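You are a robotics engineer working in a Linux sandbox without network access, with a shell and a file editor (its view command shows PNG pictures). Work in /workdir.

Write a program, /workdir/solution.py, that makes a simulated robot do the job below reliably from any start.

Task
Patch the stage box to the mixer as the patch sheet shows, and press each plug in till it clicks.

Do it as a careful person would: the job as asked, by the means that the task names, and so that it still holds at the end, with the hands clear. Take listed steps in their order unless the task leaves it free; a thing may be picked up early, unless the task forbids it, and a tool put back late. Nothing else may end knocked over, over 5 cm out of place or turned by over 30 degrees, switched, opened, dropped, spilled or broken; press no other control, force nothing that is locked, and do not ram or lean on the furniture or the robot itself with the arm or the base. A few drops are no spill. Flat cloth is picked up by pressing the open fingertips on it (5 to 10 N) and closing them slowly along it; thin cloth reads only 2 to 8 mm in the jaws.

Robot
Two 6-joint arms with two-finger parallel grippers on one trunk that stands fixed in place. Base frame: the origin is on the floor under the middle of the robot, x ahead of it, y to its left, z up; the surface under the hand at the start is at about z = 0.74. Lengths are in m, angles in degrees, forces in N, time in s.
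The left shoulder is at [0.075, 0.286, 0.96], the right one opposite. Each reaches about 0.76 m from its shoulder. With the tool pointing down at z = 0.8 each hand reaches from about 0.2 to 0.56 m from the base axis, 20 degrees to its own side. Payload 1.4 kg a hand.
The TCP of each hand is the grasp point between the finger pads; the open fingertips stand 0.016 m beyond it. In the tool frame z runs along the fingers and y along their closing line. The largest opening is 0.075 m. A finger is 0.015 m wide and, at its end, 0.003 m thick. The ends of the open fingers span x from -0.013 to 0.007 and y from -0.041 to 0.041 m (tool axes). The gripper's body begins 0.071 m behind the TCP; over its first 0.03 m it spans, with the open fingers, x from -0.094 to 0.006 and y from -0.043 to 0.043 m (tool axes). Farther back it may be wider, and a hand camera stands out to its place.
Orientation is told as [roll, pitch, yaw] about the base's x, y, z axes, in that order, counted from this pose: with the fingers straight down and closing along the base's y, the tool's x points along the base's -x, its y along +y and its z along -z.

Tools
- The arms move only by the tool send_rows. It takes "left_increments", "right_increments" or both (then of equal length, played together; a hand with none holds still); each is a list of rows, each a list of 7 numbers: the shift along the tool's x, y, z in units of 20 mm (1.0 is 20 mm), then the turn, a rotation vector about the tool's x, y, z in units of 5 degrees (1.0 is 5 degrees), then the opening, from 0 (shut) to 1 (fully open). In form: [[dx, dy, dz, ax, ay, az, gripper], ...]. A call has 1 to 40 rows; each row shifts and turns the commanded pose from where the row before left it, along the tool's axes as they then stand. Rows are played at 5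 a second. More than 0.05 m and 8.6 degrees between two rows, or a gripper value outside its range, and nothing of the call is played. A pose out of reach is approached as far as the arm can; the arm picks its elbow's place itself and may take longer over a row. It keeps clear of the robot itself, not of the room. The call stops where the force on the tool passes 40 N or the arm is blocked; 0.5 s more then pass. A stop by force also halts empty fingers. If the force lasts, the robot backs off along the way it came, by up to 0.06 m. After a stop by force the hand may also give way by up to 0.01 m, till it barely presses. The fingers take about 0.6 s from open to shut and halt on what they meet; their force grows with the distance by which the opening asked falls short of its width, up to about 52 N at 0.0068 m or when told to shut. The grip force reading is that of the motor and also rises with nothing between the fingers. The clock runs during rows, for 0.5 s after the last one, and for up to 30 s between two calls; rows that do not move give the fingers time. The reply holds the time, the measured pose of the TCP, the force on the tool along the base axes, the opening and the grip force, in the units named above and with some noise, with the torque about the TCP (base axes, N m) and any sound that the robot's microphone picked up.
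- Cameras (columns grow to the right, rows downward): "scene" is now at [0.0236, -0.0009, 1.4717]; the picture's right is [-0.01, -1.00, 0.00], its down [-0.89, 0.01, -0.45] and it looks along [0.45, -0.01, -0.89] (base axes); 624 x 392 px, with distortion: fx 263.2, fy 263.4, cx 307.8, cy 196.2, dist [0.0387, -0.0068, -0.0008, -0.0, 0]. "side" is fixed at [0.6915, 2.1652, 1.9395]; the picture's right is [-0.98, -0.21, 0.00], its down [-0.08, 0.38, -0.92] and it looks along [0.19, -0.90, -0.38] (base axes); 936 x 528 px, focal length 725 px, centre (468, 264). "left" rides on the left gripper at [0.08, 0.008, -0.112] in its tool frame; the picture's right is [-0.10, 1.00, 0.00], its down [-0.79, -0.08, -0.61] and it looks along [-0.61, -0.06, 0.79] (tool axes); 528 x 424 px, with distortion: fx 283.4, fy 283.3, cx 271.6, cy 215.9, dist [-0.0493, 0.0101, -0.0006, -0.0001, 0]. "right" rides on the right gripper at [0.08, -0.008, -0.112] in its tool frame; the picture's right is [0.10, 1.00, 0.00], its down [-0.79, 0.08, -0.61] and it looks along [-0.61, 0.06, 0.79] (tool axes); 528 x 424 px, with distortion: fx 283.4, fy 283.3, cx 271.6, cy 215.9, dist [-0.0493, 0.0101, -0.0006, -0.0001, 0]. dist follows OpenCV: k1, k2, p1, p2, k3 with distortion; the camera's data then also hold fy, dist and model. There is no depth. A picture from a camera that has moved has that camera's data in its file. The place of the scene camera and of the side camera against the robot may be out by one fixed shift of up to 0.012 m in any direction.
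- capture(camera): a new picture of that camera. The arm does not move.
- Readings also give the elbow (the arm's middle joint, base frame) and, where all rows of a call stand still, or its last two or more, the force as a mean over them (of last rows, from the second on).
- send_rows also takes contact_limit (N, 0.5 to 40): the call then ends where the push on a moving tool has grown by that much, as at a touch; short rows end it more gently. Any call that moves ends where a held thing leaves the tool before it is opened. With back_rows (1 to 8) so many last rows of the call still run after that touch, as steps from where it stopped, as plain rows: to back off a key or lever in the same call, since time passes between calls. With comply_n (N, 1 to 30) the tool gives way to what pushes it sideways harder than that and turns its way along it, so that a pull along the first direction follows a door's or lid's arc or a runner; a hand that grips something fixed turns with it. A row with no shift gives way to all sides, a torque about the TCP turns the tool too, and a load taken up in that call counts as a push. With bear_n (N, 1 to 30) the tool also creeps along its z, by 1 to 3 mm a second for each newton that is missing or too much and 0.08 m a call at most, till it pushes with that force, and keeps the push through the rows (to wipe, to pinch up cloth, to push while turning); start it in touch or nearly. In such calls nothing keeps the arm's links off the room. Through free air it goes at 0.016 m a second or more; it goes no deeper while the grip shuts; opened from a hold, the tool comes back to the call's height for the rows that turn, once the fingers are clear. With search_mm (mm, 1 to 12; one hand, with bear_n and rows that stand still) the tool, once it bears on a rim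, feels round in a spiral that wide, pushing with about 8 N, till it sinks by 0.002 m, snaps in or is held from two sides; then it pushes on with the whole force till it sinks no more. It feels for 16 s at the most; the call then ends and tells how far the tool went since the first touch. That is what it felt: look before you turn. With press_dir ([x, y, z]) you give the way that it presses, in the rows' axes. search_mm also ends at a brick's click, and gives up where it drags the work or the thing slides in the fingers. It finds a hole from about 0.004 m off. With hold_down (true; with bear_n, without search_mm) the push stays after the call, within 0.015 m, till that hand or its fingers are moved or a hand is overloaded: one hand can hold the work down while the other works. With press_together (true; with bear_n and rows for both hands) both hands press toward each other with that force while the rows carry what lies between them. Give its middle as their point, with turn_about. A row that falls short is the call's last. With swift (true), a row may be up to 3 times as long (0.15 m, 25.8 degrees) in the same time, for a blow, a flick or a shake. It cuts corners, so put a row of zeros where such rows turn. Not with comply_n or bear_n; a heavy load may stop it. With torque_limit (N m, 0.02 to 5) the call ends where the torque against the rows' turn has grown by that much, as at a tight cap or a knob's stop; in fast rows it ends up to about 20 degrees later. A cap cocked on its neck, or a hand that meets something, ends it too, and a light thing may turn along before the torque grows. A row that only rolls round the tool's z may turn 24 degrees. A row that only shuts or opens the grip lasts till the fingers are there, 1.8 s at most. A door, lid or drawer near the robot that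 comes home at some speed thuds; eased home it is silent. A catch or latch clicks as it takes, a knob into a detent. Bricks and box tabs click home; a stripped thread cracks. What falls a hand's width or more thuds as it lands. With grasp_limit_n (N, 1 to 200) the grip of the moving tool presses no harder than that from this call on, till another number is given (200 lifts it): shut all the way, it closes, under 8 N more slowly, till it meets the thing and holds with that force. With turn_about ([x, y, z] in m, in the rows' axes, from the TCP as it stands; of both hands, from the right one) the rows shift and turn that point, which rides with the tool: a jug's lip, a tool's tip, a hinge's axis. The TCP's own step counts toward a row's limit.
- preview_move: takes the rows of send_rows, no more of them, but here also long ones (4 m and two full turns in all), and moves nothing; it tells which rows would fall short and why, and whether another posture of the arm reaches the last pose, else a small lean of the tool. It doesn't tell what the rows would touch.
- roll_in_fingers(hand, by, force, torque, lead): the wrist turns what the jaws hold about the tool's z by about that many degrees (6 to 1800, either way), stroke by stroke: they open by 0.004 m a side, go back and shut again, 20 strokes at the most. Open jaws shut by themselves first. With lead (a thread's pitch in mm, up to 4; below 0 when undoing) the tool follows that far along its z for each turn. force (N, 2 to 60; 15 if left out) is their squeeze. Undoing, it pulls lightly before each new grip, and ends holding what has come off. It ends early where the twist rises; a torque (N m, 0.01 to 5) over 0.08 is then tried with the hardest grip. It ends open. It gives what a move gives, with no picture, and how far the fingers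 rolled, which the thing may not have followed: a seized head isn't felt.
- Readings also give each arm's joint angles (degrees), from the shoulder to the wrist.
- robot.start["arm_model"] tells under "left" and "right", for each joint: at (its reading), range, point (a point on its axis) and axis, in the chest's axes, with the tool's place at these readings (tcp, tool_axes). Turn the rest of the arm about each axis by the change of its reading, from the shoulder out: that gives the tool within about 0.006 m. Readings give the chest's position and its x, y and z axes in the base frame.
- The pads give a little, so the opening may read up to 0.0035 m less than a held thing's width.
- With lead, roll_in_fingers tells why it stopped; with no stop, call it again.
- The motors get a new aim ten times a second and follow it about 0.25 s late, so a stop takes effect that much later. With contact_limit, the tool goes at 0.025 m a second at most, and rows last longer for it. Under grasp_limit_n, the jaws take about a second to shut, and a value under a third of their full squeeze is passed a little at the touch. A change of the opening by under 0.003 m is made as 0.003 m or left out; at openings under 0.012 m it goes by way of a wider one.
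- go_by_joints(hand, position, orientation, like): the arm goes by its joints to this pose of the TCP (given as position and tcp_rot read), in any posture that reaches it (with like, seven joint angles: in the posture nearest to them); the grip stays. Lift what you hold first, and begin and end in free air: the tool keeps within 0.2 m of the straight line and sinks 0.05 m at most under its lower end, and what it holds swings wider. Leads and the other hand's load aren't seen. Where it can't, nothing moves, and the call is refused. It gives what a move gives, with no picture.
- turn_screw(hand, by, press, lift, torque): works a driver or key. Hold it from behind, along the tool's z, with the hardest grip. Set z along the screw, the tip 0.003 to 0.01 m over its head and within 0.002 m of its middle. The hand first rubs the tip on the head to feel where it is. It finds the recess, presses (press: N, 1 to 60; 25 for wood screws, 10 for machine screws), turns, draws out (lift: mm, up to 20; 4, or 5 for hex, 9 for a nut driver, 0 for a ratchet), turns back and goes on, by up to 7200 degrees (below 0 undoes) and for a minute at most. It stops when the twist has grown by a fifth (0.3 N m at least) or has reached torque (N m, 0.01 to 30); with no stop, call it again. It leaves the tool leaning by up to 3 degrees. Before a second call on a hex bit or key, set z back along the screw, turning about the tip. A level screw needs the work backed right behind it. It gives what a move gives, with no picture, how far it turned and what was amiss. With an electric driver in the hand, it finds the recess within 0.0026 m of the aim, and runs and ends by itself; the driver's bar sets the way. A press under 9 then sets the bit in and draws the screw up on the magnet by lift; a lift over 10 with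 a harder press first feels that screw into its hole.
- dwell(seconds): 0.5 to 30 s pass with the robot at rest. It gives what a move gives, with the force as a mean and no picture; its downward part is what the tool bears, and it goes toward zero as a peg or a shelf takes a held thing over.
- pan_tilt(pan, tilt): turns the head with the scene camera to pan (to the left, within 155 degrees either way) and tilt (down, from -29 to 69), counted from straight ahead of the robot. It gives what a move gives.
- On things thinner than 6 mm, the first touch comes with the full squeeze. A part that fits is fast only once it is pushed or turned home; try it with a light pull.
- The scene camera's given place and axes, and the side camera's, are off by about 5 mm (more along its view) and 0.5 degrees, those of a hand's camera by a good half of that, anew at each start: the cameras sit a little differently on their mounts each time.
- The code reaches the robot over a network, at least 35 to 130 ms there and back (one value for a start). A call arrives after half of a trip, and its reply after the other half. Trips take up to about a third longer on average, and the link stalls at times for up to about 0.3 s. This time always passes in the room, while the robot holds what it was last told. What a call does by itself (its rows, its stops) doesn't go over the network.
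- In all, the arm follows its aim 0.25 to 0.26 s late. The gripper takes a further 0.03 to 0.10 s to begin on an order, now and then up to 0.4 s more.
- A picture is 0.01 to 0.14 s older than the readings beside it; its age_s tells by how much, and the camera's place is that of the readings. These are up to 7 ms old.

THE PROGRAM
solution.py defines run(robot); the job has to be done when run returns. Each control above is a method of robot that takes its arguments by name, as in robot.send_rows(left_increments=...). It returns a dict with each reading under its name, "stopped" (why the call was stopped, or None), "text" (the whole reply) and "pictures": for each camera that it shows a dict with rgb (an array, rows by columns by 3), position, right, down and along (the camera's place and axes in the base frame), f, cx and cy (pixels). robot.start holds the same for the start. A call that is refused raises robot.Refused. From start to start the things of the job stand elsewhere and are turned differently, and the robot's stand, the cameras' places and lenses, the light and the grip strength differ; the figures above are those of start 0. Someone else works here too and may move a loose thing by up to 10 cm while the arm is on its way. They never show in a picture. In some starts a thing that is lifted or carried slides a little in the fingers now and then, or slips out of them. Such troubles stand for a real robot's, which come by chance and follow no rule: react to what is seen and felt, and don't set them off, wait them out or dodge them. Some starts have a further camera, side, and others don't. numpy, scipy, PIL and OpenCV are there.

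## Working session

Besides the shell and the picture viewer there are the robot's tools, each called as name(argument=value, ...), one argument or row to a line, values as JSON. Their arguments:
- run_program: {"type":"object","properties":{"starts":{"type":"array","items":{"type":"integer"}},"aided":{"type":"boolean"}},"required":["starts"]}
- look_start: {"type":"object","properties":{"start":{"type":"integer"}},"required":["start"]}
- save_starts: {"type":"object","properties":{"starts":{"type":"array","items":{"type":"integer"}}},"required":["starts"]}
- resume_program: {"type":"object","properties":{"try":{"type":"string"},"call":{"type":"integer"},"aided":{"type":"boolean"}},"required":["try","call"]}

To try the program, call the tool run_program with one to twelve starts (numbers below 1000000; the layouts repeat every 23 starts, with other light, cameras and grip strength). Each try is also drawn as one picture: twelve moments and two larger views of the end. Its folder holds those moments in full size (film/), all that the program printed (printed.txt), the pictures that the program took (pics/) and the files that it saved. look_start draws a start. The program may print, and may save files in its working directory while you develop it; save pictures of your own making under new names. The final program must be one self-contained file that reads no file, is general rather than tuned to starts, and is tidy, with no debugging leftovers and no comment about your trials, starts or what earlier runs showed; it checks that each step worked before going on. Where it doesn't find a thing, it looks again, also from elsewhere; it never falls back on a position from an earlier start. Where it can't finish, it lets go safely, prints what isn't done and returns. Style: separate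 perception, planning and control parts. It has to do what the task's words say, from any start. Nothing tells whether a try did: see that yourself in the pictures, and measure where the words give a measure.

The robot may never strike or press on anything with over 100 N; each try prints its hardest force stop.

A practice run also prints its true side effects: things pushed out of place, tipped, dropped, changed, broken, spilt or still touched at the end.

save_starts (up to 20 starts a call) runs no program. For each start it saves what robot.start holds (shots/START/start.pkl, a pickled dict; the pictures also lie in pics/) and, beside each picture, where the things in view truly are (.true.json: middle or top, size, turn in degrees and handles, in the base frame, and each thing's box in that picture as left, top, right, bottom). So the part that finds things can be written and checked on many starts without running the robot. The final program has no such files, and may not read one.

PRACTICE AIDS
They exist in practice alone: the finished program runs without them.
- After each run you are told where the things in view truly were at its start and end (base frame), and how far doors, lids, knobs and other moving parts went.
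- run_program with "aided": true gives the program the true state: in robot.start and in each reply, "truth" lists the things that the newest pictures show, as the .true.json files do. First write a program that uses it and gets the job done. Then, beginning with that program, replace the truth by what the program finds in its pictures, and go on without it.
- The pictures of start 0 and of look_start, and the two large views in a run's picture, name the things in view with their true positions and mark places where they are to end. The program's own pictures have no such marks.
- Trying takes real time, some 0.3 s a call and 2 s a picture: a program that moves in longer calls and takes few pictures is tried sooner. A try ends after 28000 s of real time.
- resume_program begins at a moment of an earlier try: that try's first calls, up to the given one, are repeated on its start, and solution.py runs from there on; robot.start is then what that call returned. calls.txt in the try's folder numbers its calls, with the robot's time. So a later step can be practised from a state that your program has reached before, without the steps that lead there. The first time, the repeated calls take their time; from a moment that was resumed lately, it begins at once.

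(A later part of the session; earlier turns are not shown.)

```bash
cd /workdir && cat src/00_head.py src/10_geometry.py src/20_picture.py
```

```text
"""Patches the stage box to the mixer as the patch sheet shows.

The arms calibrate themselves on the two panels and the sheet is read. Each plug is then picked off the table,
passed from hand to hand until one hand holds its rear end the right way round, lined up over its socket by that
hand's camera and pressed home. Lengths are in metres and angles in radians, unless a name says otherwise.
"""
from collections import namedtuple
from contextlib import suppress
from copy import copy
from functools import lru_cache

import cv2
import numpy as np
from scipy.spatial import ConvexHull
from scipy.spatial.transform import Rotation

HANDS = ("left", "right")
OTHER = {"left": "right", "right": "left"}
SIDE = {"left": 1, "right": -1}
MM = 0.001
DEG = np.pi / 180
X, Y, Z = np.eye(3)


class Trouble(Exception):
    """A step did not work out."""


class PanelMoved(Trouble):
    """A panel was not seen in its place."""


class HeldUp(Trouble):
    """Something held an arm back on its way."""

    def __init__(self, hand):
        super().__init__(f"the {hand} arm was held up on its way")
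        self.hand = hand


# ======================================================================================================================
# Geometry and kinematics
# ======================================================================================================================

def unit(v):
    return v / np.maximum(np.linalg.norm(v, axis=-1, keepdims=True), 1e-12)


def turn(vector):
    """Rotation matrices of rotation vectors."""
    vector = np.asarray(vector, float)
    return Rotation.from_rotvec(vector.reshape(-1, 3)).as_matrix().reshape(vector.shape[:-1] + (3, 3))


def turn_about(axis, angle):
    return turn(np.asarray(angle, float)[..., None] * axis)


def frame(rotation=np.eye(3), position=(0, 0, 0)):
    """Poses as 4 x 4 matrices."""
    rotation, position = np.asarray(rotation, float), np.asarray(position, float)
    pose = np.zeros(np.broadcast_shapes(rotation.shape[:-2], position.shape[:-1]) + (4, 4))
    pose[..., :3, :3], pose[..., :3, 3], pose[..., 3, 3] = rotation, position, 1
    return pose


def shift(x=0.0, y=0.0, z=0.0):
    return frame(position=(x, y, z))


def inverse(pose):
    back = np.swapaxes(pose[..., :3, :3], -1, -2)
    return frame(back, -(back @ pose[..., :3, 3:])[..., 0])


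def apply(pose, points):
    """Points (n x 3) or one point, carried by a pose or by each of many poses."""
    points = np.asarray(points, float)
    if points.ndim == 1:
        return pose[..., :3, :3] @ points + pose[..., :3, 3]
    return points @ np.swapaxes(pose[..., :3, :3], -1, -2) + pose[..., None, :3, 3]


def step_pose(step):
    """The pose of a shift and a rotation vector."""
    step = np.asarray(step, float)
    return frame(turn(step[..., 3:6]), step[..., :3])


def step_between(a, b):
    """Shift and rotation vector that lead from pose a to pose b, in a's axes."""
    d = inverse(a) @ b
    vector = Rotation.from_matrix(d[..., :3, :3].reshape(-1, 3, 3)).as_rotvec()
    return np.concatenate([d[..., :3, 3], vector.reshape(d.shape[:-2] + (3,))], -1)


def separation(a, b):
    """Distance and angle between poses."""
    step = step_between(a, b)
    return np.linalg.norm(step[..., :3], axis=-1), np.linalg.norm(step[..., 3:], axis=-1)


def straight_path(a, b, count):
    """Poses evenly spaced from a (left out) to b."""
    share = np.arange(1, count + 1)[:, None] / count
    step = step_between(a, b)
    return a @ step_pose(share * step)


def facing(direction):
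    """A rotation whose z axis is the given direction."""
    across = unit(np.cross(direction, X if abs(direction[0]) < 0.8 else Y))
    return np.c_[np.cross(across, direction), across, direction]


def tool_rotation(roll=0.0, pitch=0.0, yaw=0.0):
    """The tool's axes for an orientation as the robot tells it, in degrees."""
    return Rotation.from_euler("xyz", [roll, pitch, yaw], degrees=True).as_matrix() @ np.diag([-1.0, 1, -1])


JOINT_LOW = np.array([-148, -88, 2, -88, 2, -118]) * DEG
JOINT_HIGH = np.array([173, 118, 175, 88, 178, 118]) * DEG
SHOULDER_OUT, UPPER_ARM, FOREARM, ELBOW_RISE, WRIST_LINK = 0.02, 0.264, 0.245, 0.06, 0.074
TCP_FROM_WRIST = np.array([0.044, 0, 0.166])


def arm_base(hand):
    return np.array([0.06, 0.3 * SIDE[hand], 0.96])


def arm_links(hand, joints):
    """Tool pose and the points shoulder, elbow, forearm's root, forearm's end and wrist, for joint angles (... x 6)."""
    side = SIDE[hand]
    q = np.moveaxis(np.asarray(joints, float), -1, 0)
    swing = turn_about(Z, -side * q[0])
    upper = swing @ turn_about(Y, q[1])
    fore = upper @ turn_about(Y, q[2] - np.pi / 2)
    link = fore @ turn_about(Y, q[3])
    rotation = link @ turn_about(Z, side * (q[4] - np.pi / 2)) @ turn_about(X, -side * q[5]) @ turn(Y * np.pi / 2)
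    shoulder = arm_base(hand) + SHOULDER_OUT * swing[..., 0]
    elbow = shoulder + UPPER_ARM * upper[..., 2]
    root = elbow + ELBOW_RISE * fore[..., 2]
    end = root + FOREARM * fore[..., 0]
    wrist = end + WRIST_LINK * link[..., 0]
    return frame(rotation, wrist + rotation @ TCP_FROM_WRIST), np.stack([shoulder, elbow, root, end, wrist], -2)


def forward(hand, joints):
    return arm_links(hand, joints)[0]


def solve_joints(hand, pose):
    """Joint angles for tool poses, and the margin (as an angle) to the nearest joint limit or to the stretched arm."""
    side = SIDE[hand]
    wrist = pose[..., :3, 3] - pose[..., :3, :3] @ TCP_FROM_WRIST - arm_base(hand)
    swing = np.arctan2(wrist[..., 1], wrist[..., 0])
    cos, sin = np.cos(swing)[..., None], np.sin(swing)[..., None]
    out = cos * pose[..., 0, :3] + sin * pose[..., 1, :3]
    across = cos * pose[..., 1, :3] - sin * pose[..., 0, :3]
    up = pose[..., 2, :3]
    dip = np.arctan2(-up[..., 2], out[..., 2])
    dip = np.where(dip < -2, dip + 2 * np.pi, dip)
    normal = np.sin(dip)[..., None] * out + np.cos(dip)[..., None] * up
    roll = np.arctan2(normal[..., 1], -normal[..., 0])
    reach = np.hypot(wrist[..., 0], wrist[..., 1]) - WRIST_LINK * np.cos(dip) - SHOULDER_OUT
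    rise = wrist[..., 2] + WRIST_LINK * np.sin(dip)
    fore, span = np.hypot(FOREARM, ELBOW_RISE), np.maximum(np.hypot(reach, rise), 1e-6)
    inner = np.arccos(np.clip((UPPER_ARM ** 2 + fore ** 2 - span ** 2) / (2 * UPPER_ARM * fore), -1, 1))
    lift = np.arccos(np.clip((UPPER_ARM ** 2 + span ** 2 - fore ** 2) / (2 * UPPER_ARM * span), -1, 1))
    shoulder = np.pi / 2 - np.arctan2(rise, reach) - lift
    elbow = np.pi - inner + np.arctan2(ELBOW_RISE, FOREARM)
    joints = np.stack([-side * swing, shoulder, elbow, dip - shoulder - elbow + np.pi / 2,
                       np.pi / 2 + side * np.arcsin(np.clip(across[..., 2], -1, 1)), -side * roll], -1)
    margin = np.minimum(joints - JOINT_LOW, JOINT_HIGH - joints).min(-1)
    return joints, np.minimum(margin, (UPPER_ARM + fore - span) * (0.5 * DEG / MM))


# ======================================================================================================================
# Perception: pictures and edge fitting
# ======================================================================================================================

GRAY = np.ones(3) / 3
HUES = {"red": (-20, 12), "orange": (12, 35), "yellow": (35, 75), "green": (85, 165), "blue": (195, 250)}
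COLOUR_MIXES = {"red": (1.2, -0.8, -0.4), "orange": (1.1, -0.2, -0.9), "yellow": (0.6, 0.6, -1.2),
                "green": (-1, 2, -1), "blue": (-1.1, -0.5, 1.6)}


class Picture:
    """One camera picture. `pose` is the camera's, and `grippers` lists hand, tool pose and opening of each hand."""

    def __init__(self, data):
        self.rgb = np.asarray(data["rgb"])[..., :3]
        self.height, self.width = self.rgb.shape[:2]
        self.focal = np.array([data["f"], data.get("fy", data["f"])], float)
        self.centre = np.array([data["cx"], data["cy"]], float)
        self.distortion = np.array(data.get("dist", np.zeros(5)), float)
        u, _, v = np.linalg.svd(np.c_[data["right"], data["down"], data["along"]])
        self.pose = frame(u @ v, data["position"])
        self.grippers = []
        light = (self.rgb.astype(np.float32) / 255) ** 2.2
        self.light = cv2.GaussianBlur(light / self._white(light), (0, 0), 0.6)
        self.tones = np.minimum(self.light, 1.2) ** 0.45
        self._shades = {}

    @staticmethod
    def _white(light):
        """The colour of white. Most of any view is grey or white, so the median hue of what is not burnt out tells it."""
        pixels = light[::4, ::4].reshape(-1, 3)
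        top = pixels.max(1)
        usable = pixels[(top > 0.02) & (top < 0.93)]
        if len(usable) < 50:
            return np.ones(3, np.float32)
        cast = np.median(usable / usable.mean(1, keepdims=True), 0)
        return (cast * max(np.percentile(top / cast.max(), 90), 0.2)).astype(np.float32)

    def shade(self, colour):
        """An image of how far each pixel has a lead's colour, with its brightness, its darkest channel, and whether it
        is on a cord of another colour. Blue cords are not told there, as the stage box is blue too."""
        if colour not in self._shades:
            hue, saturation, value = cv2.split(cv2.cvtColor(self.tones, cv2.COLOR_RGB2HSV))
            vivid = np.clip((saturation - 0.28) / 0.2, 0, 1) * np.clip((value - 0.1) / 0.08, 0, 1)
            low, high = HUES[colour]
            foreign = (vivid > 0.7) & ((hue - low + 6) % 360 > high - low + 12) & ((hue + 20) % 360 < 185)
            foreign = cv2.dilate(cv2.erode(foreign.astype(np.float32), np.ones((3, 3))), np.ones((7, 7)))
            self._shades[colour] = np.dstack([vivid * ((hue - low) % 360 < high - low), value, self.tones.min(2), foreign])
        return self._shades[colour]

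    def under_cords(self, points, own_colour="blue"):
        return self.sample(self.project(points), self.shade(own_colour))[..., 3] > 0.5

    def shows(self, points, margin=1.0 * MM):
        """Which points are in view and not behind a gripper."""
        seen = self.inside(self.project(points), 3)
        for hand, tool, opening in self.grippers:
            back = inverse(tool)
            seen &= ~gripper_hides(hand, opening, apply(back, self.pose[:3, 3]), apply(back, points), margin)
        return seen

    def off_ray(self, pixel, point):
        """How far a point is from the line of sight through a pixel."""
        return np.linalg.norm(np.cross(point - self.pose[:3, 3], self.rays([pixel])[0]))

    def project(self, points):
        """Pixels of points of the base frame; far outside the picture for those not in front of the lens."""
        local = (points - self.pose[:3, 3]) @ self.pose[:3, :3]
        depth = np.maximum(local[..., 2], 1e-6)
        x, y = np.clip(local[..., 0] / depth, -2, 2), np.clip(local[..., 1] / depth, -2, 2)
        k1, k2, p1, p2, k3 = self.distortion
        r2 = x * x + y * y
        gain = 1 + r2 * (k1 + r2 * (k2 + r2 * k3))
        pixels = np.stack([x * gain + 2 * p1 * x * y + p2 * (r2 + 2 * x * x),
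                           y * gain + p1 * (r2 + 2 * y * y) + 2 * p2 * x * y], -1) * self.focal + self.centre
        return np.where(((local[..., 2] > 0.01) & (r2 < 2.5))[..., None], pixels, -1000.0)

    def rays(self, pixels):
        """Unit directions in the base frame through pixels (n x 2)."""
        matrix = np.array([[self.focal[0], 0, self.centre[0]], [0, self.focal[1], self.centre[1]], [0, 0, 1]])
        flat = cv2.undistortPoints(np.asarray(pixels, float).reshape(-1, 1, 2), matrix, self.distortion)[:, 0]
        return unit(np.c_[flat, np.ones(len(flat))]) @ self.pose[:3, :3].T

    def on_level(self, pixels, height):
        """Where the rays through pixels meet a level plane."""
        rays, eye = self.rays(pixels), self.pose[:3, 3]
        return eye + rays * ((height - eye[2]) / np.minimum(rays[:, 2], -1e-3))[:, None]

    def inside(self, pixels, margin=1):
        return ((pixels[..., 0] >= margin) & (pixels[..., 0] <= self.width - 1 - margin)
                & (pixels[..., 1] >= margin) & (pixels[..., 1] <= self.height - 1 - margin))

    def sample(self, pixels, image=None, method=cv2.INTER_LINEAR):
        image = self.light if image is None else image
        flat = pixels.reshape(-1, 2).astype(np.float32)
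        width = min(len(flat), 4096)
        padded = np.resize(flat, (-(-len(flat) // width), width, 2))
        values = cv2.remap(image, padded, None, method).reshape((-1,) + image.shape[2:])
        return values[:len(flat)].reshape(pixels.shape[:-1] + image.shape[2:])

    def flatten(self, pose, x_range, y_range, pitch, image=None):
        """The plane z = 0 of a pose as an image, x upward and y to the left, and the mask of what is in view."""
        x = np.arange(x_range[1], x_range[0], -pitch) - pitch / 2
        y = np.arange(y_range[1], y_range[0], -pitch) - pitch / 2
        pixels = self.project(pose[:3, 3] + x[:, None, None] * pose[:3, 0] + y[None, :, None] * pose[:3, 1])
        return self.sample(pixels, image), self.inside(pixels)


class Edges:
    """Points on the edges of a model: their tangent, the way to the brighter side, the colour mix in which that side
    is brighter, a weight, and whether either side may be the brighter one."""

    def __init__(self):
        self.parts = []

    def add(self, points, tangent, brighter, mix=GRAY, weight=1.0, either=False):
        points = np.atleast_2d(points)
        columns = [np.broadcast_to(np.asarray(c, float), points.shape) for c in (points, tangent, brighter, mix)]
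        self.parts.append(np.hstack(columns + [np.broadcast_to([weight, either], (len(points), 2))]))

    def add_line(self, a, b, spacing, brighter, **more):
        a, b = np.asarray(a, float), np.asarray(b, float)
        count = max(1, round(np.linalg.norm(b - a) / spacing))
        self.add(a + ((np.arange(count) + 0.5) / count)[:, None] * (b - a), unit(b - a), brighter, **more)

    def add_rectangle(self, middle, along, across, spacing, bright=True, **more):
        """A rectangle of half sides `along` and `across`, brighter or darker than its surroundings."""
        for out, side in ((along, across), (-along, across), (across, along), (-across, along)):
            short = side - 1.0 * MM * unit(side)
            self.add_line(middle + out - short, middle + out + short, spacing, unit(out) * (-1 if bright else 1), **more)

    def add_circle(self, middle, radius, count, bright=True, **more):
        out = ring(np.arange(count) * 2 * np.pi / count)
        self.add(middle + radius * out, np.cross(Z, out), -out if bright else out, **more)

    def table(self):
        return np.vstack(self.parts)


def ring(angles):
    return np.stack([np.cos(angles), np.sin(angles), np.zeros_like(angles)], -1)


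def find_edges(picture, pose, edges, reach):
    """Looks for each model edge along its normal in the picture.

    Returns the normals, how far along them (in pixels) the edges were found, and weights (0: not found).
    """
    points = apply(pose, edges[:, :3])
    pixels = picture.project(points)
    tangent = unit(picture.project(points + 1e-4 * edges[:, 3:6] @ pose[:3, :3].T) - pixels)
    normal = np.c_[tangent[:, 1], -tangent[:, 0]]
    brighter = picture.project(points + 1e-4 * edges[:, 6:9] @ pose[:3, :3].T) - pixels
    normal *= np.where((brighter * normal).sum(1) < 0, -1, 1)[:, None]
    offsets = np.arange(-reach - 1.5, reach + 1.51, 0.5)
    line = pixels[:, None] + offsets[:, None] * normal[:, None]
    light = sum(picture.sample(line + k * tangent[:, None], method=cv2.INTER_CUBIC) for k in (-0.7, 0.7)) / 2
    profile = (light * edges[:, None, 9:12]).sum(-1)
    slope, offsets = profile[:, 2:] - profile[:, :-2], offsets[1:-1]
    slope = np.where(edges[:, 13:14] > 0, np.abs(slope), slope)
    contrast = slope / np.sqrt(np.maximum(light.max(-1)[:, 1:-1], 0) + 0.02)
    peak = (slope[:, 1:-1] >= slope[:, :-2]) & (slope[:, 1:-1] > slope[:, 2:])
    merit = peak * np.minimum(contrast[:, 1:-1], 0.25) * np.exp(-(offsets[1:-1] / reach) ** 2)
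    rows, best = np.arange(len(edges)), merit.argmax(1) + 1
    before, at, after = (slope[rows, best + k] for k in (-1, 0, 1))
    found = offsets[best] + 0.25 * (before - after) / np.minimum(before - 2 * at + after, -1e-9)
    weight = np.clip((contrast[rows, best] - 0.02) / 0.08, 0, 1) * (merit.max(1) > 0)
    return normal, found, weight * edges[:, 12] * picture.inside(pixels, reach + 2)


class Fit:
    """A fitted pose, its information matrix (for a shift and a turn in its own axes), and how many of the model's
    edges in view were found."""

    def __init__(self, pose, information, count, expected):
        self.pose, self.information, self.count, self.expected = pose, information, count, expected
        self.share = count / max(expected, 1)
        self.merit = count - 0.6 * (expected - count)

    def covariance(self):
        return np.linalg.inv(self.information + np.diag([1.0] * 3 + [0.1] * 3))


def fit_pose(picture, model, pose, stiffness, reaches, prior=None):
    """Fits the pose of a model to its edges in a picture.

    `model(pose)` gives the edges to look for. The pose is drawn toward `prior` (else toward where it starts) with the
    information matrix `stiffness`. Bright areas spread a little in a picture, which is fitted too.
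    """
    prior = pose if prior is None else prior
    usual_spread = spread = 0.1
    for reach in reaches:
        edges = model(pose)
        if len(edges) < 12:
            return Fit(pose, np.zeros((6, 6)), 0.0, 0.0)
        normal, found, weight = find_edges(picture, pose, edges, reach)
        target = picture.project(apply(pose, edges[:, :3])) + found[:, None] * normal
        signed = 1.0 * (edges[:, 13] == 0)
        for _ in range(3):
            points = apply(pose, edges[:, :3])
            pixels = picture.project(points + 1e-5 * np.r_[np.zeros((1, 3)), pose[:3, :3].T][:, None])
            error = ((pixels[0] - target) * normal).sum(1) - spread * signed
            slope = ((pixels[1:] - pixels[0]) * normal).sum(2).T / 1e-5
            jacobian = np.c_[slope, np.cross(edges[:, :3], slope), -signed]
            trust = weight / (1 + (error / (0.15 + 0.15 * reach)) ** 2) / 0.4 ** 2
            data = jacobian.T @ (jacobian * trust[:, None]) + np.diag([0] * 6 + [0.15 ** -2])
            pull = jacobian.T @ (error * trust) + np.r_[stiffness @ step_between(prior, pose),
                                                        (spread - usual_spread) * 0.15 ** -2]
            step = -np.linalg.solve(data + np.pad(stiffness, (0, 1)), pull)
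            pose, spread = pose @ step_pose(step[:6]), spread + step[6]
    matched = edges[(weight > 0.2 * edges[:, 12]) & (np.abs(error) < 0.9), 12].sum()
    return Fit(pose, data[:6, :6] - np.outer(data[6, :6], data[6, :6]) / data[6, 6], matched, edges[:, 12].sum())


def springs(shifts, turns, about=np.eye(4)):
    """Information matrix of a pose known to within these shifts and turns along the axes of `about`, a frame given in
    the pose's own frame."""
    back = about[:3, :3].T
    carry = np.zeros((6, 6))
    carry[:3, :3] = carry[3:, 3:] = back
    carry[:3, 3:] = back @ np.cross(np.eye(3), about[:3, 3]).T
    spreads = np.r_[np.broadcast_to(shifts, 3), np.broadcast_to(turns, 3)]
    return carry.T @ np.diag(spreads ** -2.0) @ carry


def finger_edges():
    """The outline of the fully open fingers as the hand's own camera sees it."""
    edges = Edges()
    for side in (-1, 1):
        end, tip, kink, shoulder, back, root = (np.array([
            (7, 1, 14.5), (7, 2.5, 16), (7, 7.5, -12.3), (7, 21.8, -46.5), (-18.6, 0, -1), (-45, 1.8, -30.4)
        ]) * MM + FULL_OPENING / 2 * Y) * (1, side, 1)
        edges.add(end, Y, Z, weight=3)
        for a, b, outward in ((tip, kink, 1), (kink, shoulder, 1), (back, root, -1)):
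            edges.add_line(a + 0.1 * (b - a), b - 0.1 * (b - a), 3 * MM, outward * side * Y)
    return edges.table()


def fit_mount(hand, pictures):
    """Fits the camera's pose on its gripper to the open fingers, in the mean of some pictures."""
    mean = copy(pictures[0])
    mean.light, mean.pose = np.mean([picture.light for picture in pictures], 0), CAMERA_MOUNT[hand]
    edges, stiffness = finger_edges(), springs(5 * MM, 0.25 * DEG, mean.pose)
    starts = mean.pose @ frame(position=box_corners(*[(-4 * MM, 4 * MM)] * 3)) @ inverse(mean.pose)
    return max((fit_pose(mean, lambda _: edges, start, stiffness, (12, 8, 5, 3, 2, 2), np.eye(4)) for start in starts),
               key=lambda fit: fit.count)
```

```bash
cd /workdir && cat src/35_plugs.py src/70_control.py
```

```text
# ======================================================================================================================
# Perception: the plugs
# ======================================================================================================================
# A plug's frame lies on its axis where the nose meets the body: z toward the cord, the white stripe toward -x.

KINDS = ("female", "male")
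PANEL_OF = {"female": "stage box", "male": "mixer"}
NOSE_LENGTH, NOSE_RADIUS = {"female": 11 * MM, "male": 13.9 * MM}, {"female": 8.9 * MM, "male": 7.9 * MM}
HOME_DEPTH = {"female": 9.9 * MM, "male": 11.8 * MM}
PLUG_RADIUS, BAND_RADIUS, BOOT_RADII = 9.9 * MM, 10.15 * MM, (9.6 * MM, 4.4 * MM)
BAND, TAIL = (22.85 * MM, 40.65 * MM), 57.2 * MM
STRIPE, STRIPE_HALF_WIDTH, STRIPE_RADIUS = (3.2 * MM, 37.8 * MM), 1.7 * MM, 10.05 * MM
AT_BAND = shift(z=np.mean(BAND))
SILVER = 0.4


def plug_edges(picture, pose, colour, kind, with_stripe, with_nose=True):
    """The edges of a plug that the picture should show."""
    eye = apply(inverse(pose), picture.pose[:3, 3])
    bearing, distance = np.arctan2(eye[1], eye[0]), max(np.hypot(*eye[:2]), 0.02)
    edges, mix, silver = Edges(), COLOUR_MIXES[colour], kind == "male"
    tip = -NOSE_LENGTH[kind]

    def outline(ends, radii, count, sign, **more):
        taper = (radii[0] - radii[1]) / (ends[1] - ends[0])
        cosine = (radii[0] - taper * (eye[2] - ends[0])) / distance
        for out in ring(bearing + np.arccos(cosine) * np.array([-1, 1])) if abs(cosine) < 0.6 else ():
            if not (with_stripe and out[0] < -0.85 and radii[1] >= PLUG_RADIUS):
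                a, b = (radius * out + z * Z for radius, z in zip(radii, ends))
                edges.add(a + np.linspace(0.15, 0.85, count)[:, None] * (b - a), unit(b - a), sign * out, **more)

    def arc(z, radius, angles, way, **more):
        edges.add(radius * ring(angles) + z * Z, np.cross(Z, ring(angles)), way * Z, **more)

    plain = dict(either=True, weight=0.3 if silver else 0.6)
    outline((tip, 0), [NOSE_RADIUS[kind]] * 2, 4, 1, **plain)
    outline((0, BAND[0]), [PLUG_RADIUS] * 2, 8, 1, **plain)
    outline(BAND, [BAND_RADIUS] * 2, 7, -1, mix=mix)
    outline((BAND[1], TAIL), BOOT_RADII, 4, 1, weight=0.6)
    near = bearing + np.linspace(-1.1, 1.1, 11)
    bare = near[np.cos(near) > -0.85] if with_stripe else near
    arc(BAND[0], BAND_RADIUS, bare, 1, mix=mix)
    arc(BAND[1], BAND_RADIUS - 0.7 * MM, bare, -1, mix=mix)
    arc(tip, NOSE_RADIUS[kind] - 0.5 * MM, near + np.pi * (eye[2] < tip), -1, **plain)
    if silver and eye[2] < tip - 0.5 * distance:
        arc(tip, NOSE_RADIUS[kind] - 0.5 * MM, near, -1, **plain)
    if abs(eye[2] - TAIL) < 0.35 * distance:
        arc(TAIL, BOOT_RADII[1], bearing + np.array([-0.25, 0, 0.25]), 1, mix=mix, weight=0.6)
    frontal = np.clip(-2.5 * np.cos(bearing) - 0.5, 0, 1)
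    for z, way in zip(STRIPE, (1, -1)) if with_stripe and frontal else ():
        edges.add(z * Z - STRIPE_RADIUS * X, Y, way * Z, mix=np.eye(3)[np.argmin(mix)], weight=4 * frontal)
        edges.add(np.linspace(STRIPE[0] + 2 * MM, STRIPE[1] - 2 * MM, 15)[:, None] * Z - STRIPE_RADIUS * X
                  + way * STRIPE_HALF_WIDTH * Y, Z, -way * Y, weight=frontal)
    table = edges.table()
    points = apply(pose, table[:, :3])
    return table[picture.shows(points) & ~picture.under_cords(points, colour) & (with_nose | (table[:, 2] > 0))]


class Likeness:
    """How much a picture looks like a plug of some colour at each of many poses. It is sampled on a grid that is laid
    round the plug's near side, so the plug's roll does not matter."""

    ALONG = np.array([-9, -4, 6, 11, 16, 20, 25.5, 28.5, 31.5, 34.5, 37, 44.5, 48.5, 52.5, 61, 66]) * MM
    ACROSS = np.r_[-13, np.arange(-9, 9.1, 1.2), 13] * MM
    NOSE, BODY, BAND, BOOT, CORD = slice(0, 2), slice(2, 6), slice(6, 11), slice(11, 14), slice(14, 16)

    def __init__(self, picture, poses, colour, unhidden=False):
        axis, origin = poses[:, :3, 2], poses[:, :3, 3]
        sight = picture.pose[:3, 3] - origin
        side = unit(np.cross(axis, sight))
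        near = np.cross(side, axis)
        radius = np.interp(self.ALONG, (-2 * MM, 0, BAND[1], TAIL, 0.06), (8 * MM, 0.01, 0.01, 4 * MM, 2 * MM))
        bulge = np.sqrt(np.maximum(radius[:, None] ** 2 - self.ACROSS ** 2, 0))
        grid = np.stack(np.broadcast_arrays(self.ALONG[:, None], self.ACROSS, bulge), -1)
        points = origin[:, None] + grid.reshape(-1, 3) @ np.stack([axis, side, near], 1)
        self.shown = np.ones(bulge.shape, bool) if unhidden else picture.shows(points[0]).reshape(bulge.shape)
        values = picture.sample(picture.project(points), picture.shade(colour)).reshape((-1,) + bulge.shape + (4,))
        coloured, bright, pale, covered = np.moveaxis(values, -1, 0)
        inner, core, outer = np.abs(self.ACROSS) < 8 * MM, np.abs(self.ACROSS) < 3.5 * MM, np.abs(self.ACROSS) > 0.012

        level = np.maximum(self._mean(bright, self.BAND, inner, 0.5), 0.12)
        ridge = (pale[:, :, 3:-3] - 0.5 * (pale[:, :, 1:-5] + pale[:, :, 5:-1])) / level[:, None, None]
        weights = self.shown[:, 3:-3] * np.array([0] * 2 + [1] * 4 + [1.5] * 5 + [0] * 5)[:, None]
        stripe = ((np.minimum(ridge, 0.6) * weights).sum(1) / np.maximum(weights.sum(0), 5)).max(1)

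        front = np.where((self.shown & inner)[:6], bright[:, :6], np.nan).reshape(len(poses), -1)
        shown = np.isfinite(front[0]).sum()
        self.front = np.sort(front)[:, int(0.4 * shown)] / np.sqrt(level) * (1 if shown >= 20 else np.nan)
        self.band = self._mean(coloured, self.BAND, inner)
        cord = np.minimum(self._mean(coloured, self.CORD, core, 0.3) * 2, 1)
        self.score = (np.minimum(self.band, 0.5) * 2 + self.band - self._mean(coloured, self.BAND, outer)
                      - 2 * self._mean(coloured, self.BODY, inner) - 2 * self._mean(coloured, self.BOOT, core)
                      + np.clip(1.4 - 2 * self._mean(bright * (1 - 0.7 * covered), self.BOOT, core, 0.4 * level) / level, -1, 0.7)
                      + 0.7 * cord + 1.5 * stripe)
        self.rough_score = self.score + 0.3 * cord - 1.2 * stripe

    def _mean(self, values, rows, columns, otherwise=0.0):
        shown = self.shown[rows] & columns
        return values[:, rows][:, shown].mean(1) if shown.sum() >= 3 else np.zeros(len(values)) + otherwise


def refine_likeness(picture, colour, prior, stiffness, rounds=4, count=300):
    """Searches round a pose, as far as its information matrix allows, for the best likeness to a plug."""
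    random = np.random.default_rng(0)
    root = np.linalg.cholesky(np.linalg.inv(stiffness))
    centre, shape = np.zeros(6), 1.3 * np.eye(6)
    for _ in range(rounds):
        draws = np.vstack([centre, centre + random.normal(size=(count, 6)) @ shape.T])
        steps = draws @ root.T
        pivoted = np.c_[steps[:, :3] + np.cross(steps[:, 3:], AT_BAND[:3, 3]), steps[:, 3:] * (1, 1, 0)]
        poses = prior @ AT_BAND @ step_pose(pivoted) @ inverse(AT_BAND)
        score = Likeness(picture, poses, colour).score - 0.02 * (draws ** 2).sum(1)
        best = np.argsort(-score)[:count // 15]
        centre, shape = draws[best[0]], np.linalg.cholesky(0.7 * np.cov(draws[best].T) + 0.05 * shape @ shape.T)
    return poses[best]


def find_stripe(picture, pose, colour):
    """Goes round the near side of a plug's band for a gap in its colour; a glint, unlike the stripe, leaves the colour
    in the light. Returns the pose rolled to have its stripe there, and how clear the gap is, from 0 to 1."""
    eye = apply(inverse(pose), picture.pose[:3, 3])
    angles = np.arctan2(eye[1], eye[0]) + np.arange(-72, 73, 3) * DEG
    points = apply(pose, (BAND_RADIUS * ring(angles) + np.linspace(25, 36, 6)[:, None, None] * MM * Z).reshape(-1, 3))
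    shown = picture.shows(points, 0.5 * MM).reshape(6, -1, 1)
    light = (picture.sample(picture.project(points)).reshape(6, -1, 3) * shown).sum(0) / np.maximum(shown.sum(0), 1)
    mix, shown = np.array(COLOUR_MIXES[colour]), shown.sum((0, 2)) >= 2
    amount, apart = light @ mix / mix.clip(0).sum(), (angles - angles[:, None]) / DEG
    gap, *flanks = (shown & (np.abs(apart - middle) < width) for middle, width in ((0, 10), (-27, 8), (27, 8)))
    clearness = 1.0 * (gap.sum(1) >= 6)
    for values in (amount, amount / (light.max(1) + 0.004)):
        inside, *beside = (part @ values / np.maximum(part.sum(1), 1) for part in [gap] + flanks)
        beside = np.sort(np.where([flank.sum(1) >= 3 for flank in flanks], beside, np.max(beside, 0)), 0)
        clearness = np.minimum(clearness, 1 - np.clip(inside / np.maximum(beside.mean(0), 1e-4), 0, 1))
    clearness *= (beside[1] > 0.25) * np.clip(beside[0] / np.maximum(beside[1], 0.01) + 0.6, 0, 1)
    best = np.convolve(clearness, np.ones(3), "same").argmax()
    return pose @ frame(turn((angles[best] - np.pi) * Z)), clearness[best]


class PlugFit(Fit):
    """A plug's fit, with whether its stripe shows, its likeness score, and how bright its front is."""

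    def __init__(self, fit, likeness, with_stripe):
        self.__dict__.update(fit.__dict__, with_stripe=with_stripe)
        self.score, self.band, self.front = likeness.score[0], likeness.band[0], likeness.front[0]

    def kind(self):
        return None if np.isnan(self.front) else KINDS[int(self.front > SILVER)]

    def good(self):
        """Whether the fit bears out a plug that was expected there."""
        if self.count <= 15:
            return self.count > 9 and self.share > 0.8
        return (self.share > 0.62 and self.score > 2.0 or self.share > 0.75 and self.band > 0.3
                or self.share > 0.7 and self.count > 32 or self.share > 0.88 and self.count > 19)

    def convincing(self, least_score):
        """Whether the fit shows a plug where none was expected."""
        return self.count > 36 and (self.share > 0.72 and self.score > least_score
                                    or self.share > 0.6 and self.band > 0.93 and self.score > least_score - 0.3)


def fit_plug(picture, colour, kind, prior, stiffness, with_nose=True, least_score=-np.inf):
    """Fits a plug near a pose with the given information matrix. Its kind may be None, for not known."""
    starts = refine_likeness(picture, colour, prior, stiffness)
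    likeness = Likeness(picture, starts[:1], colour)
    if likeness.score[0] < least_score:
        return PlugFit(Fit(prior, np.zeros((6, 6)), 0.0, 0.0), likeness, False)
    kind = kind or KINDS[int(likeness.front[0] > SILVER)]

    def attempt(pose, with_stripe, reaches):
        roll = step_between(prior, pose)[5]
        anchor = prior @ frame(turn(roll * Z)) if roll ** 2 * stiffness[5, 5] > 4 else prior
        fit = fit_pose(picture, lambda at: plug_edges(picture, at, colour, kind, with_stripe, with_nose), pose,
                       stiffness, reaches, anchor)
        step = step_between(anchor, fit.pose)
        return fit.merit - 0.3 * step @ stiffness @ step, fit, with_stripe

    def attempts(poses, reaches):
        for pose in poses:
            rolled, clearness = find_stripe(picture, pose, colour)
            striped = [attempt(rolled, True, reaches)] if clearness > 0.4 else []
            yield from striped
            if clearness < 0.75 or striped[0][1].share < 0.8:
                yield attempt(unrolled(pose, prior), False, reaches)

    def best(options):
        return max(options, key=lambda option: option[0])

    chosen = best(attempts([starts[0], starts[4], prior], (6, 4, 3, 2, 2)))
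    if chosen[1].share < 0.9:
        sight = unit(apply(chosen[1].pose, AT_BAND[:3, 3]) - picture.pose[:3, 3])
        chosen = best([chosen, *attempts(frame(position=np.outer((-10, -5, 5, 10), sight * MM)) @ chosen[1].pose, (4, 3, 2, 2))])
    _, fit, with_stripe = chosen
    rolled, clearness = find_stripe(picture, fit.pose, colour)
    if clearness < 0.3 if with_stripe else clearness > 0.55:
        _, fit, with_stripe = attempt(unrolled(fit.pose, prior) if with_stripe else rolled, not with_stripe, (3, 2, 2))
    return PlugFit(fit, Likeness(picture, fit.pose[None], colour), with_stripe)


def unrolled(pose, like):
    """A plug's pose, rolled about its axis to be as near as may be to another."""
    turned = pose[:3, :3].T @ like[:3, :3]
    return pose @ frame(turn(np.arctan2(turned[1, 0] - turned[0, 1], turned[0, 0] + turned[1, 1]) * Z))


def lying_poses(point, headings, slopes=0.0):
    """Poses of a plug with its band at a point and its stripe upward; the cord leaves toward each heading."""
    return frame(turn_about(Z, headings) @ turn_about(Y, np.pi / 2 - np.asarray(slopes)), point) @ inverse(AT_BAND)


def band_spots(picture, colour, height, count=40):
    """Pixels at which a patch of the colour is about as large as a plug's band would be at that height."""
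    mask = picture.shade(colour)[..., 0]
    rows, columns = np.mgrid[0:picture.height:8, 0:picture.width:8]
    points = picture.on_level(np.c_[columns.ravel(), rows.ravel()], height)
    sizes = picture.focal[0] * 2 * PLUG_RADIUS / ((points - picture.pose[:3, 3]) @ picture.pose[:3, 2])
    sizes = cv2.resize(sizes.reshape(rows.shape).astype(np.float32), mask.shape[::-1])
    merit = np.zeros_like(mask)
    for size in 13 * 1.4 ** np.arange(5):
        patch = cv2.GaussianBlur(mask, (0, 0), 0.3 * size) - cv2.GaussianBlur(mask, (0, 0), 0.9 * size)
        merit = np.where(np.abs(np.log(np.maximum(sizes, 1) / size)) < 0.18, patch, merit)
    spots = []
    while len(spots) < count:
        _, value, _, spot = cv2.minMaxLoc(merit)
        if value < 0.11:
            break
        cv2.circle(merit, spot, round(0.8 * float(sizes[spot[::-1]])), 0, -1)
        spots.append(spot)
    return spots


def guess_poses(picture, colour, spot, height, slopes):
    """Likely poses of a plug whose band shows at a pixel and is at about that height, as (likeness, pose), best first."""
    headings, slopes, offsets = (a.ravel() for a in np.meshgrid(np.arange(0, 360, 15) * DEG, np.multiply(slopes, DEG),
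                                                                (-4 * MM, 0, 4 * MM), indexing="ij"))
    poses = lying_poses(picture.on_level([spot], height + 6 * MM)[0], headings, slopes)
    side = unit(np.cross(poses[:, :3, 2], -picture.rays([spot])[0]))
    poses[:, :3, 3] += offsets[:, None] * side - 7 * MM * np.cross(side, poses[:, :3, 2])
    scores = Likeness(picture, poses, colour, unhidden=True).rough_score
    rivals = np.where(np.cos(headings - headings[:, None]) > np.cos(35 * DEG), scores, -np.inf).max(1)
    return [(scores[k], poses[k]) for k in np.argsort(-scores) if scores[k] >= rivals[k]]


def fit_at_spot(picture, colour, kind, spot, table, least_score):
    """The fit of a plug whose band shows at a pixel, or None. It may lie on the table, or else lean or hang higher up."""
    lying = springs((2.5 * MM, 4 * MM, 4 * MM), (10 * DEG, 4 * DEG, 1.0), AT_BAND)
    guess = guess_poses(picture, colour, spot, table + PLUG_RADIUS, [0])[0][1]
    fit = fit_plug(picture, colour, kind, guess, lying, least_score=least_score - 0.1)
    best, bar = (fit, fit.merit + 12) if fit.convincing(least_score) else (None, -np.inf)
    if best and best.share > 0.85:
        return best

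    def leeway(pose):
        return springs((4 * MM, 4 * MM, 0.012), 17 * DEG, frame(pose[:3, :3].T @ facing(picture.rays([spot])[0]), AT_BAND[:3, 3]))

    def edges(pose):
        return plug_edges(picture, pose, colour, kind or "female", False)

    trials = [(score, fit_pose(picture, edges, guess, leeway(guess), (6, 4, 3, 2))) for height in (0.03, 0.055, 0.08, 0.105)
              for score, guess in guess_poses(picture, colour, spot, table + height, (-35, 0, 35, 70))[:4] if score > least_score - 0.5]
    for score, trial in sorted(trials, key=lambda pair: -pair[0] - pair[1].count / 8)[:4]:
        if trial.count > 18 and not (best and best.share > 0.85):
            fit = fit_plug(picture, colour, kind, trial.pose, leeway(trial.pose), least_score=least_score)
            if fit.convincing(least_score) and fit.merit > bar and apply(fit.pose, AT_BAND[:3, 3])[2] > table:
                best, bar = fit, fit.merit
    return best


def find_plugs(picture, colour, kind, table, worth_trying, least_score):
    """The fits of all plugs of a colour (and kind, or None) that show at spots of a picture which are worth trying."""
    scores = {spot: guess_poses(picture, colour, spot, table + 0.03, (-30, 0, 40))[0][0]
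              for spot in band_spots(picture, colour, table + 0.025) if worth_trying(spot)}
    found = []
    for spot in sorted(scores, key=scores.get, reverse=True)[:8]:
        if scores[spot] > 1.5 and all(picture.off_ray(spot, apply(fit.pose, AT_BAND[:3, 3])) > 0.012 for fit in found):
            fit = fit_at_spot(picture, colour, kind, spot, table, least_score)
            if fit and worth_trying(picture.project(apply(fit.pose, AT_BAND[:3, 3]))):
                found += [fit] if all(separation(fit.pose, known.pose)[0] > 0.015 for known in found) else []
    return found

# ======================================================================================================================
# Control
# ======================================================================================================================

ROW_UNITS = np.r_[[20 * MM] * 3, [5 * DEG] * 3]
JOINT_FRICTION = np.array([0.16, 0.3, 0.14, 0.18, 0.22, 0.16]) * DEG
PLUG_WIDTHS = (15 * MM, 22 * MM)


class Arms:
    """Moves the arms and takes their pictures. Joints and poses are the true ones, as far as the calibration knows.

    The robot takes steps from its last commanded pose, so that pose (the aim) is kept track of. Each joint's aim leads
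    its goal by what friction will hold it back. A lag is the shift and the turn by which a tool was last held off its way.
    """

    def __init__(self, robot, calibration):
        self.robot, self.calibration, self.reading = robot, calibration, robot.start
        self.aims = {hand: self._read_pose(hand) for hand in HANDS}
        self.leads = {hand: np.zeros(6) for hand in HANDS}
        self.grips = {hand: FULL_OPENING for hand in HANDS}
        self.lags = {hand: np.zeros((2, 3)) for hand in HANDS}
        self.clicked = self.popped = False

    def _read_pose(self, hand):
        return frame(tool_rotation(*self.reading[f"{hand}_tcp_rot"]), self.reading[f"{hand}_position"])

    def _read_joints(self, hand):
        return solve_joints(hand, self._read_pose(hand))[0]

    def joints(self, hand):
        return self.calibration.true_joints(hand, self._read_joints(hand))

    def tool(self, hand):
        return forward(hand, self.joints(hand))

    def opening(self, hand):
        return max(self.reading[f"{hand}_gripper_width"], 0.0)

    def force(self, hand):
        return np.array(self.reading[f"{hand}_contact_force"])

    def holds_plug(self, hand):
        return self.grips[hand] == 0 and PLUG_WIDTHS[0] < self.opening(hand) < PLUG_WIDTHS[1]

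    def heard(self, *sounds):
        lines = [line for line in self.reading["text"].splitlines() if line.startswith("heard")]
        return any(sound in line for line in lines for sound in sounds)

    def picture(self, hand):
        picture = Picture(self.robot.capture(camera=hand)["pictures"][hand])
        picture.hand, picture.read = hand, solve_joints(hand, picture.pose @ inverse(CAMERA_MOUNT[hand]))[0]
        return self.place(picture)

    def place(self, picture):
        """Sets the camera and the grippers of the newest picture where the calibration puts them."""
        hand, other = picture.hand, OTHER[picture.hand]
        picture.tool = forward(hand, self.calibration.true_joints(hand, picture.read))
        picture.pose = picture.tool @ self.calibration.mount(hand)
        picture.grippers = [(hand, picture.tool, self.opening(hand)), (other, self.tool(other), self.opening(other))]
        return picture

    def _send(self, hand, aims, **options):
        """Leads the aim through some poses and rests on the last. Returns whether the call ran to its end."""
        poses = [self.aims[hand]]
        for aim in aims:
            distance, angle = separation(poses[-1], aim)
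            poses += list(straight_path(poses[-1], aim, 1 + int(max(distance / 0.048, angle / (8.3 * DEG)))))
        steps = step_between(np.array(poses), np.array(poses[1:] + poses[-1:]))
        rows = [[*map(float, step / ROW_UNITS), self.grips[hand] / FULL_OPENING] for step in steps]
        try:
            self.reading = self.robot.send_rows(**{f"{hand}_increments": rows}, **options)
        except self.robot.Refused as refusal:
            raise Trouble(f"the {hand} arm refused a move: {refusal}") from refusal
        self.aims[hand], self.popped = poses[-1], self.popped or self.heard("pop")
        self.clicked = self.heard("snap", "click") or self.clicked and not self.heard("pop")
        if self.reading["stopped"]:
            self._take_up_aim(hand)
        return not self.reading["stopped"]

    def _take_up_aim(self, hand):
        self.aims[hand] = forward(hand, self._read_joints(hand) + self.leads[hand])

    def grip(self, hand, opening):
        """Sets the fingers; 0 shuts them with their full force."""
        if opening != self.grips[hand]:
            self.grips[hand] = opening
            self._send(hand, [self.aims[hand]] * 2)

    def relax(self, hand):
        """Makes the pose at which the arm stands its aim, so that it no longer pulls or pushes."""
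        with suppress(self.robot.Refused):
            self.reading = self.robot.go_by_joints(hand=hand, position=self.reading[f"{hand}_position"],
                                                   orientation=self.reading[f"{hand}_tcp_rot"],
                                                   like=self.reading[f"{hand}_joint angles"])
        self._take_up_aim(hand)

    def follow(self, hand, path, pace=1.0, stride=30, leeway=15 * MM, **options):
        """Goes along closely spaced joint angles, checking after each stride of rows while a plug is held or they run low.
        Returns whether the arm got to their end; where it is held back by more than the leeway, it gives way."""
        read = np.vstack([self._read_joints(hand), self.calibration.read_joints(hand, path)])
        distance, angle = separation(*(forward(hand, part) for part in (read[:-1], read[1:])))
        progress = np.r_[0, np.cumsum(np.maximum(distance / 0.032, angle / (6 * DEG)))] / pace
        marks = np.linspace(0, progress[-1], int(progress[-1]) + 2)
        read = np.stack([np.interp(marks, progress, column) for column in read.T], 1)
        made_up = np.zeros((2, 3))
        while len(read) > 1:
            wary = any(map(self.holds_plug, HANDS)) | (forward(hand, read[1:])[:, 2, 3] < self.calibration.table() + 0.2)
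            rows = min(np.searchsorted(np.cumsum(wary), stride) + 1, 30)
            part, read, aims = read[:rows + 1], read[rows:], [self.aims[hand]]
            for before, joints in zip(part, part[1:]):
                self.leads[hand] = np.clip(self.leads[hand] + 3 * (joints - before), -JOINT_FRICTION, JOINT_FRICTION)
                aims.append(forward(hand, joints + self.leads[hand]))
            if not self._send(hand, aims[1:], **options):
                return False
            goal = forward(hand, part[-1])
            miss = step_between(goal, self._read_pose(hand))
            self.lags[hand] = made_up + miss.reshape(2, 3) @ goal[:3, :3].T
            if np.linalg.norm(self.lags[hand][0]) > leeway:
                self._send(hand, aims[-2:-5:-1])
                self.relax(hand)
                return False
            self.aims[hand] = aims[-1] @ step_pose(0.35 * miss)
            made_up += 0.35 * (self.lags[hand] - made_up)
        return True

    def travel(self, hand, corners, stride):
        """Goes through joint angles; with a plug in the hand slowly, as its cord may catch. Returns whether it got there."""
        corners = [self.joints(hand), *corners]
        path = np.vstack([joint_line(a, b, DEG) for a, b in zip(corners, corners[1:])])
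        return self.follow(hand, path, 0.7 if self.holds_plug(hand) else 1, stride, 18 * MM)

    def move(self, hand, goal, pace=0.5, **options):
        """Takes the tool straight to a pose, or as far as it reaches. Returns whether it got there."""
        path, margins = solve_joints(hand, straight_path(self.tool(hand), goal, 20))
        reached = np.cumprod(margins > min(0, margins[0] - 0.2 * DEG)).astype(bool)
        return reached.any() and self.follow(hand, path[reached], pace, **options) and reached.all()

    def settle(self, hand, goal, tolerance, point=np.zeros(3), way=Z, tries=5):
        """Goes to a pose and corrects till a point of the tool is that near its place across the given way."""
        for _ in range(tries):
            if not self.move(hand, goal):
                raise Trouble(f"the {hand} hand did not get to its place")
            miss = apply(inverse(goal) @ self.tool(hand), point) - point
            if np.linalg.norm(np.cross(miss, way)) < tolerance and abs(miss @ way) < 2 * tolerance:
                break

    def push(self, hand, aim):
        """Leads the aim to joint angles, as read, that the arm is not expected to get to."""
        self.leads[hand] = np.zeros(6)
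        aims = forward(hand, joint_line(solve_joints(hand, self.aims[hand])[0], aim, 1.5 * DEG))
        self._send(hand, aims[::-1 - len(aims) // 30][::-1])
```

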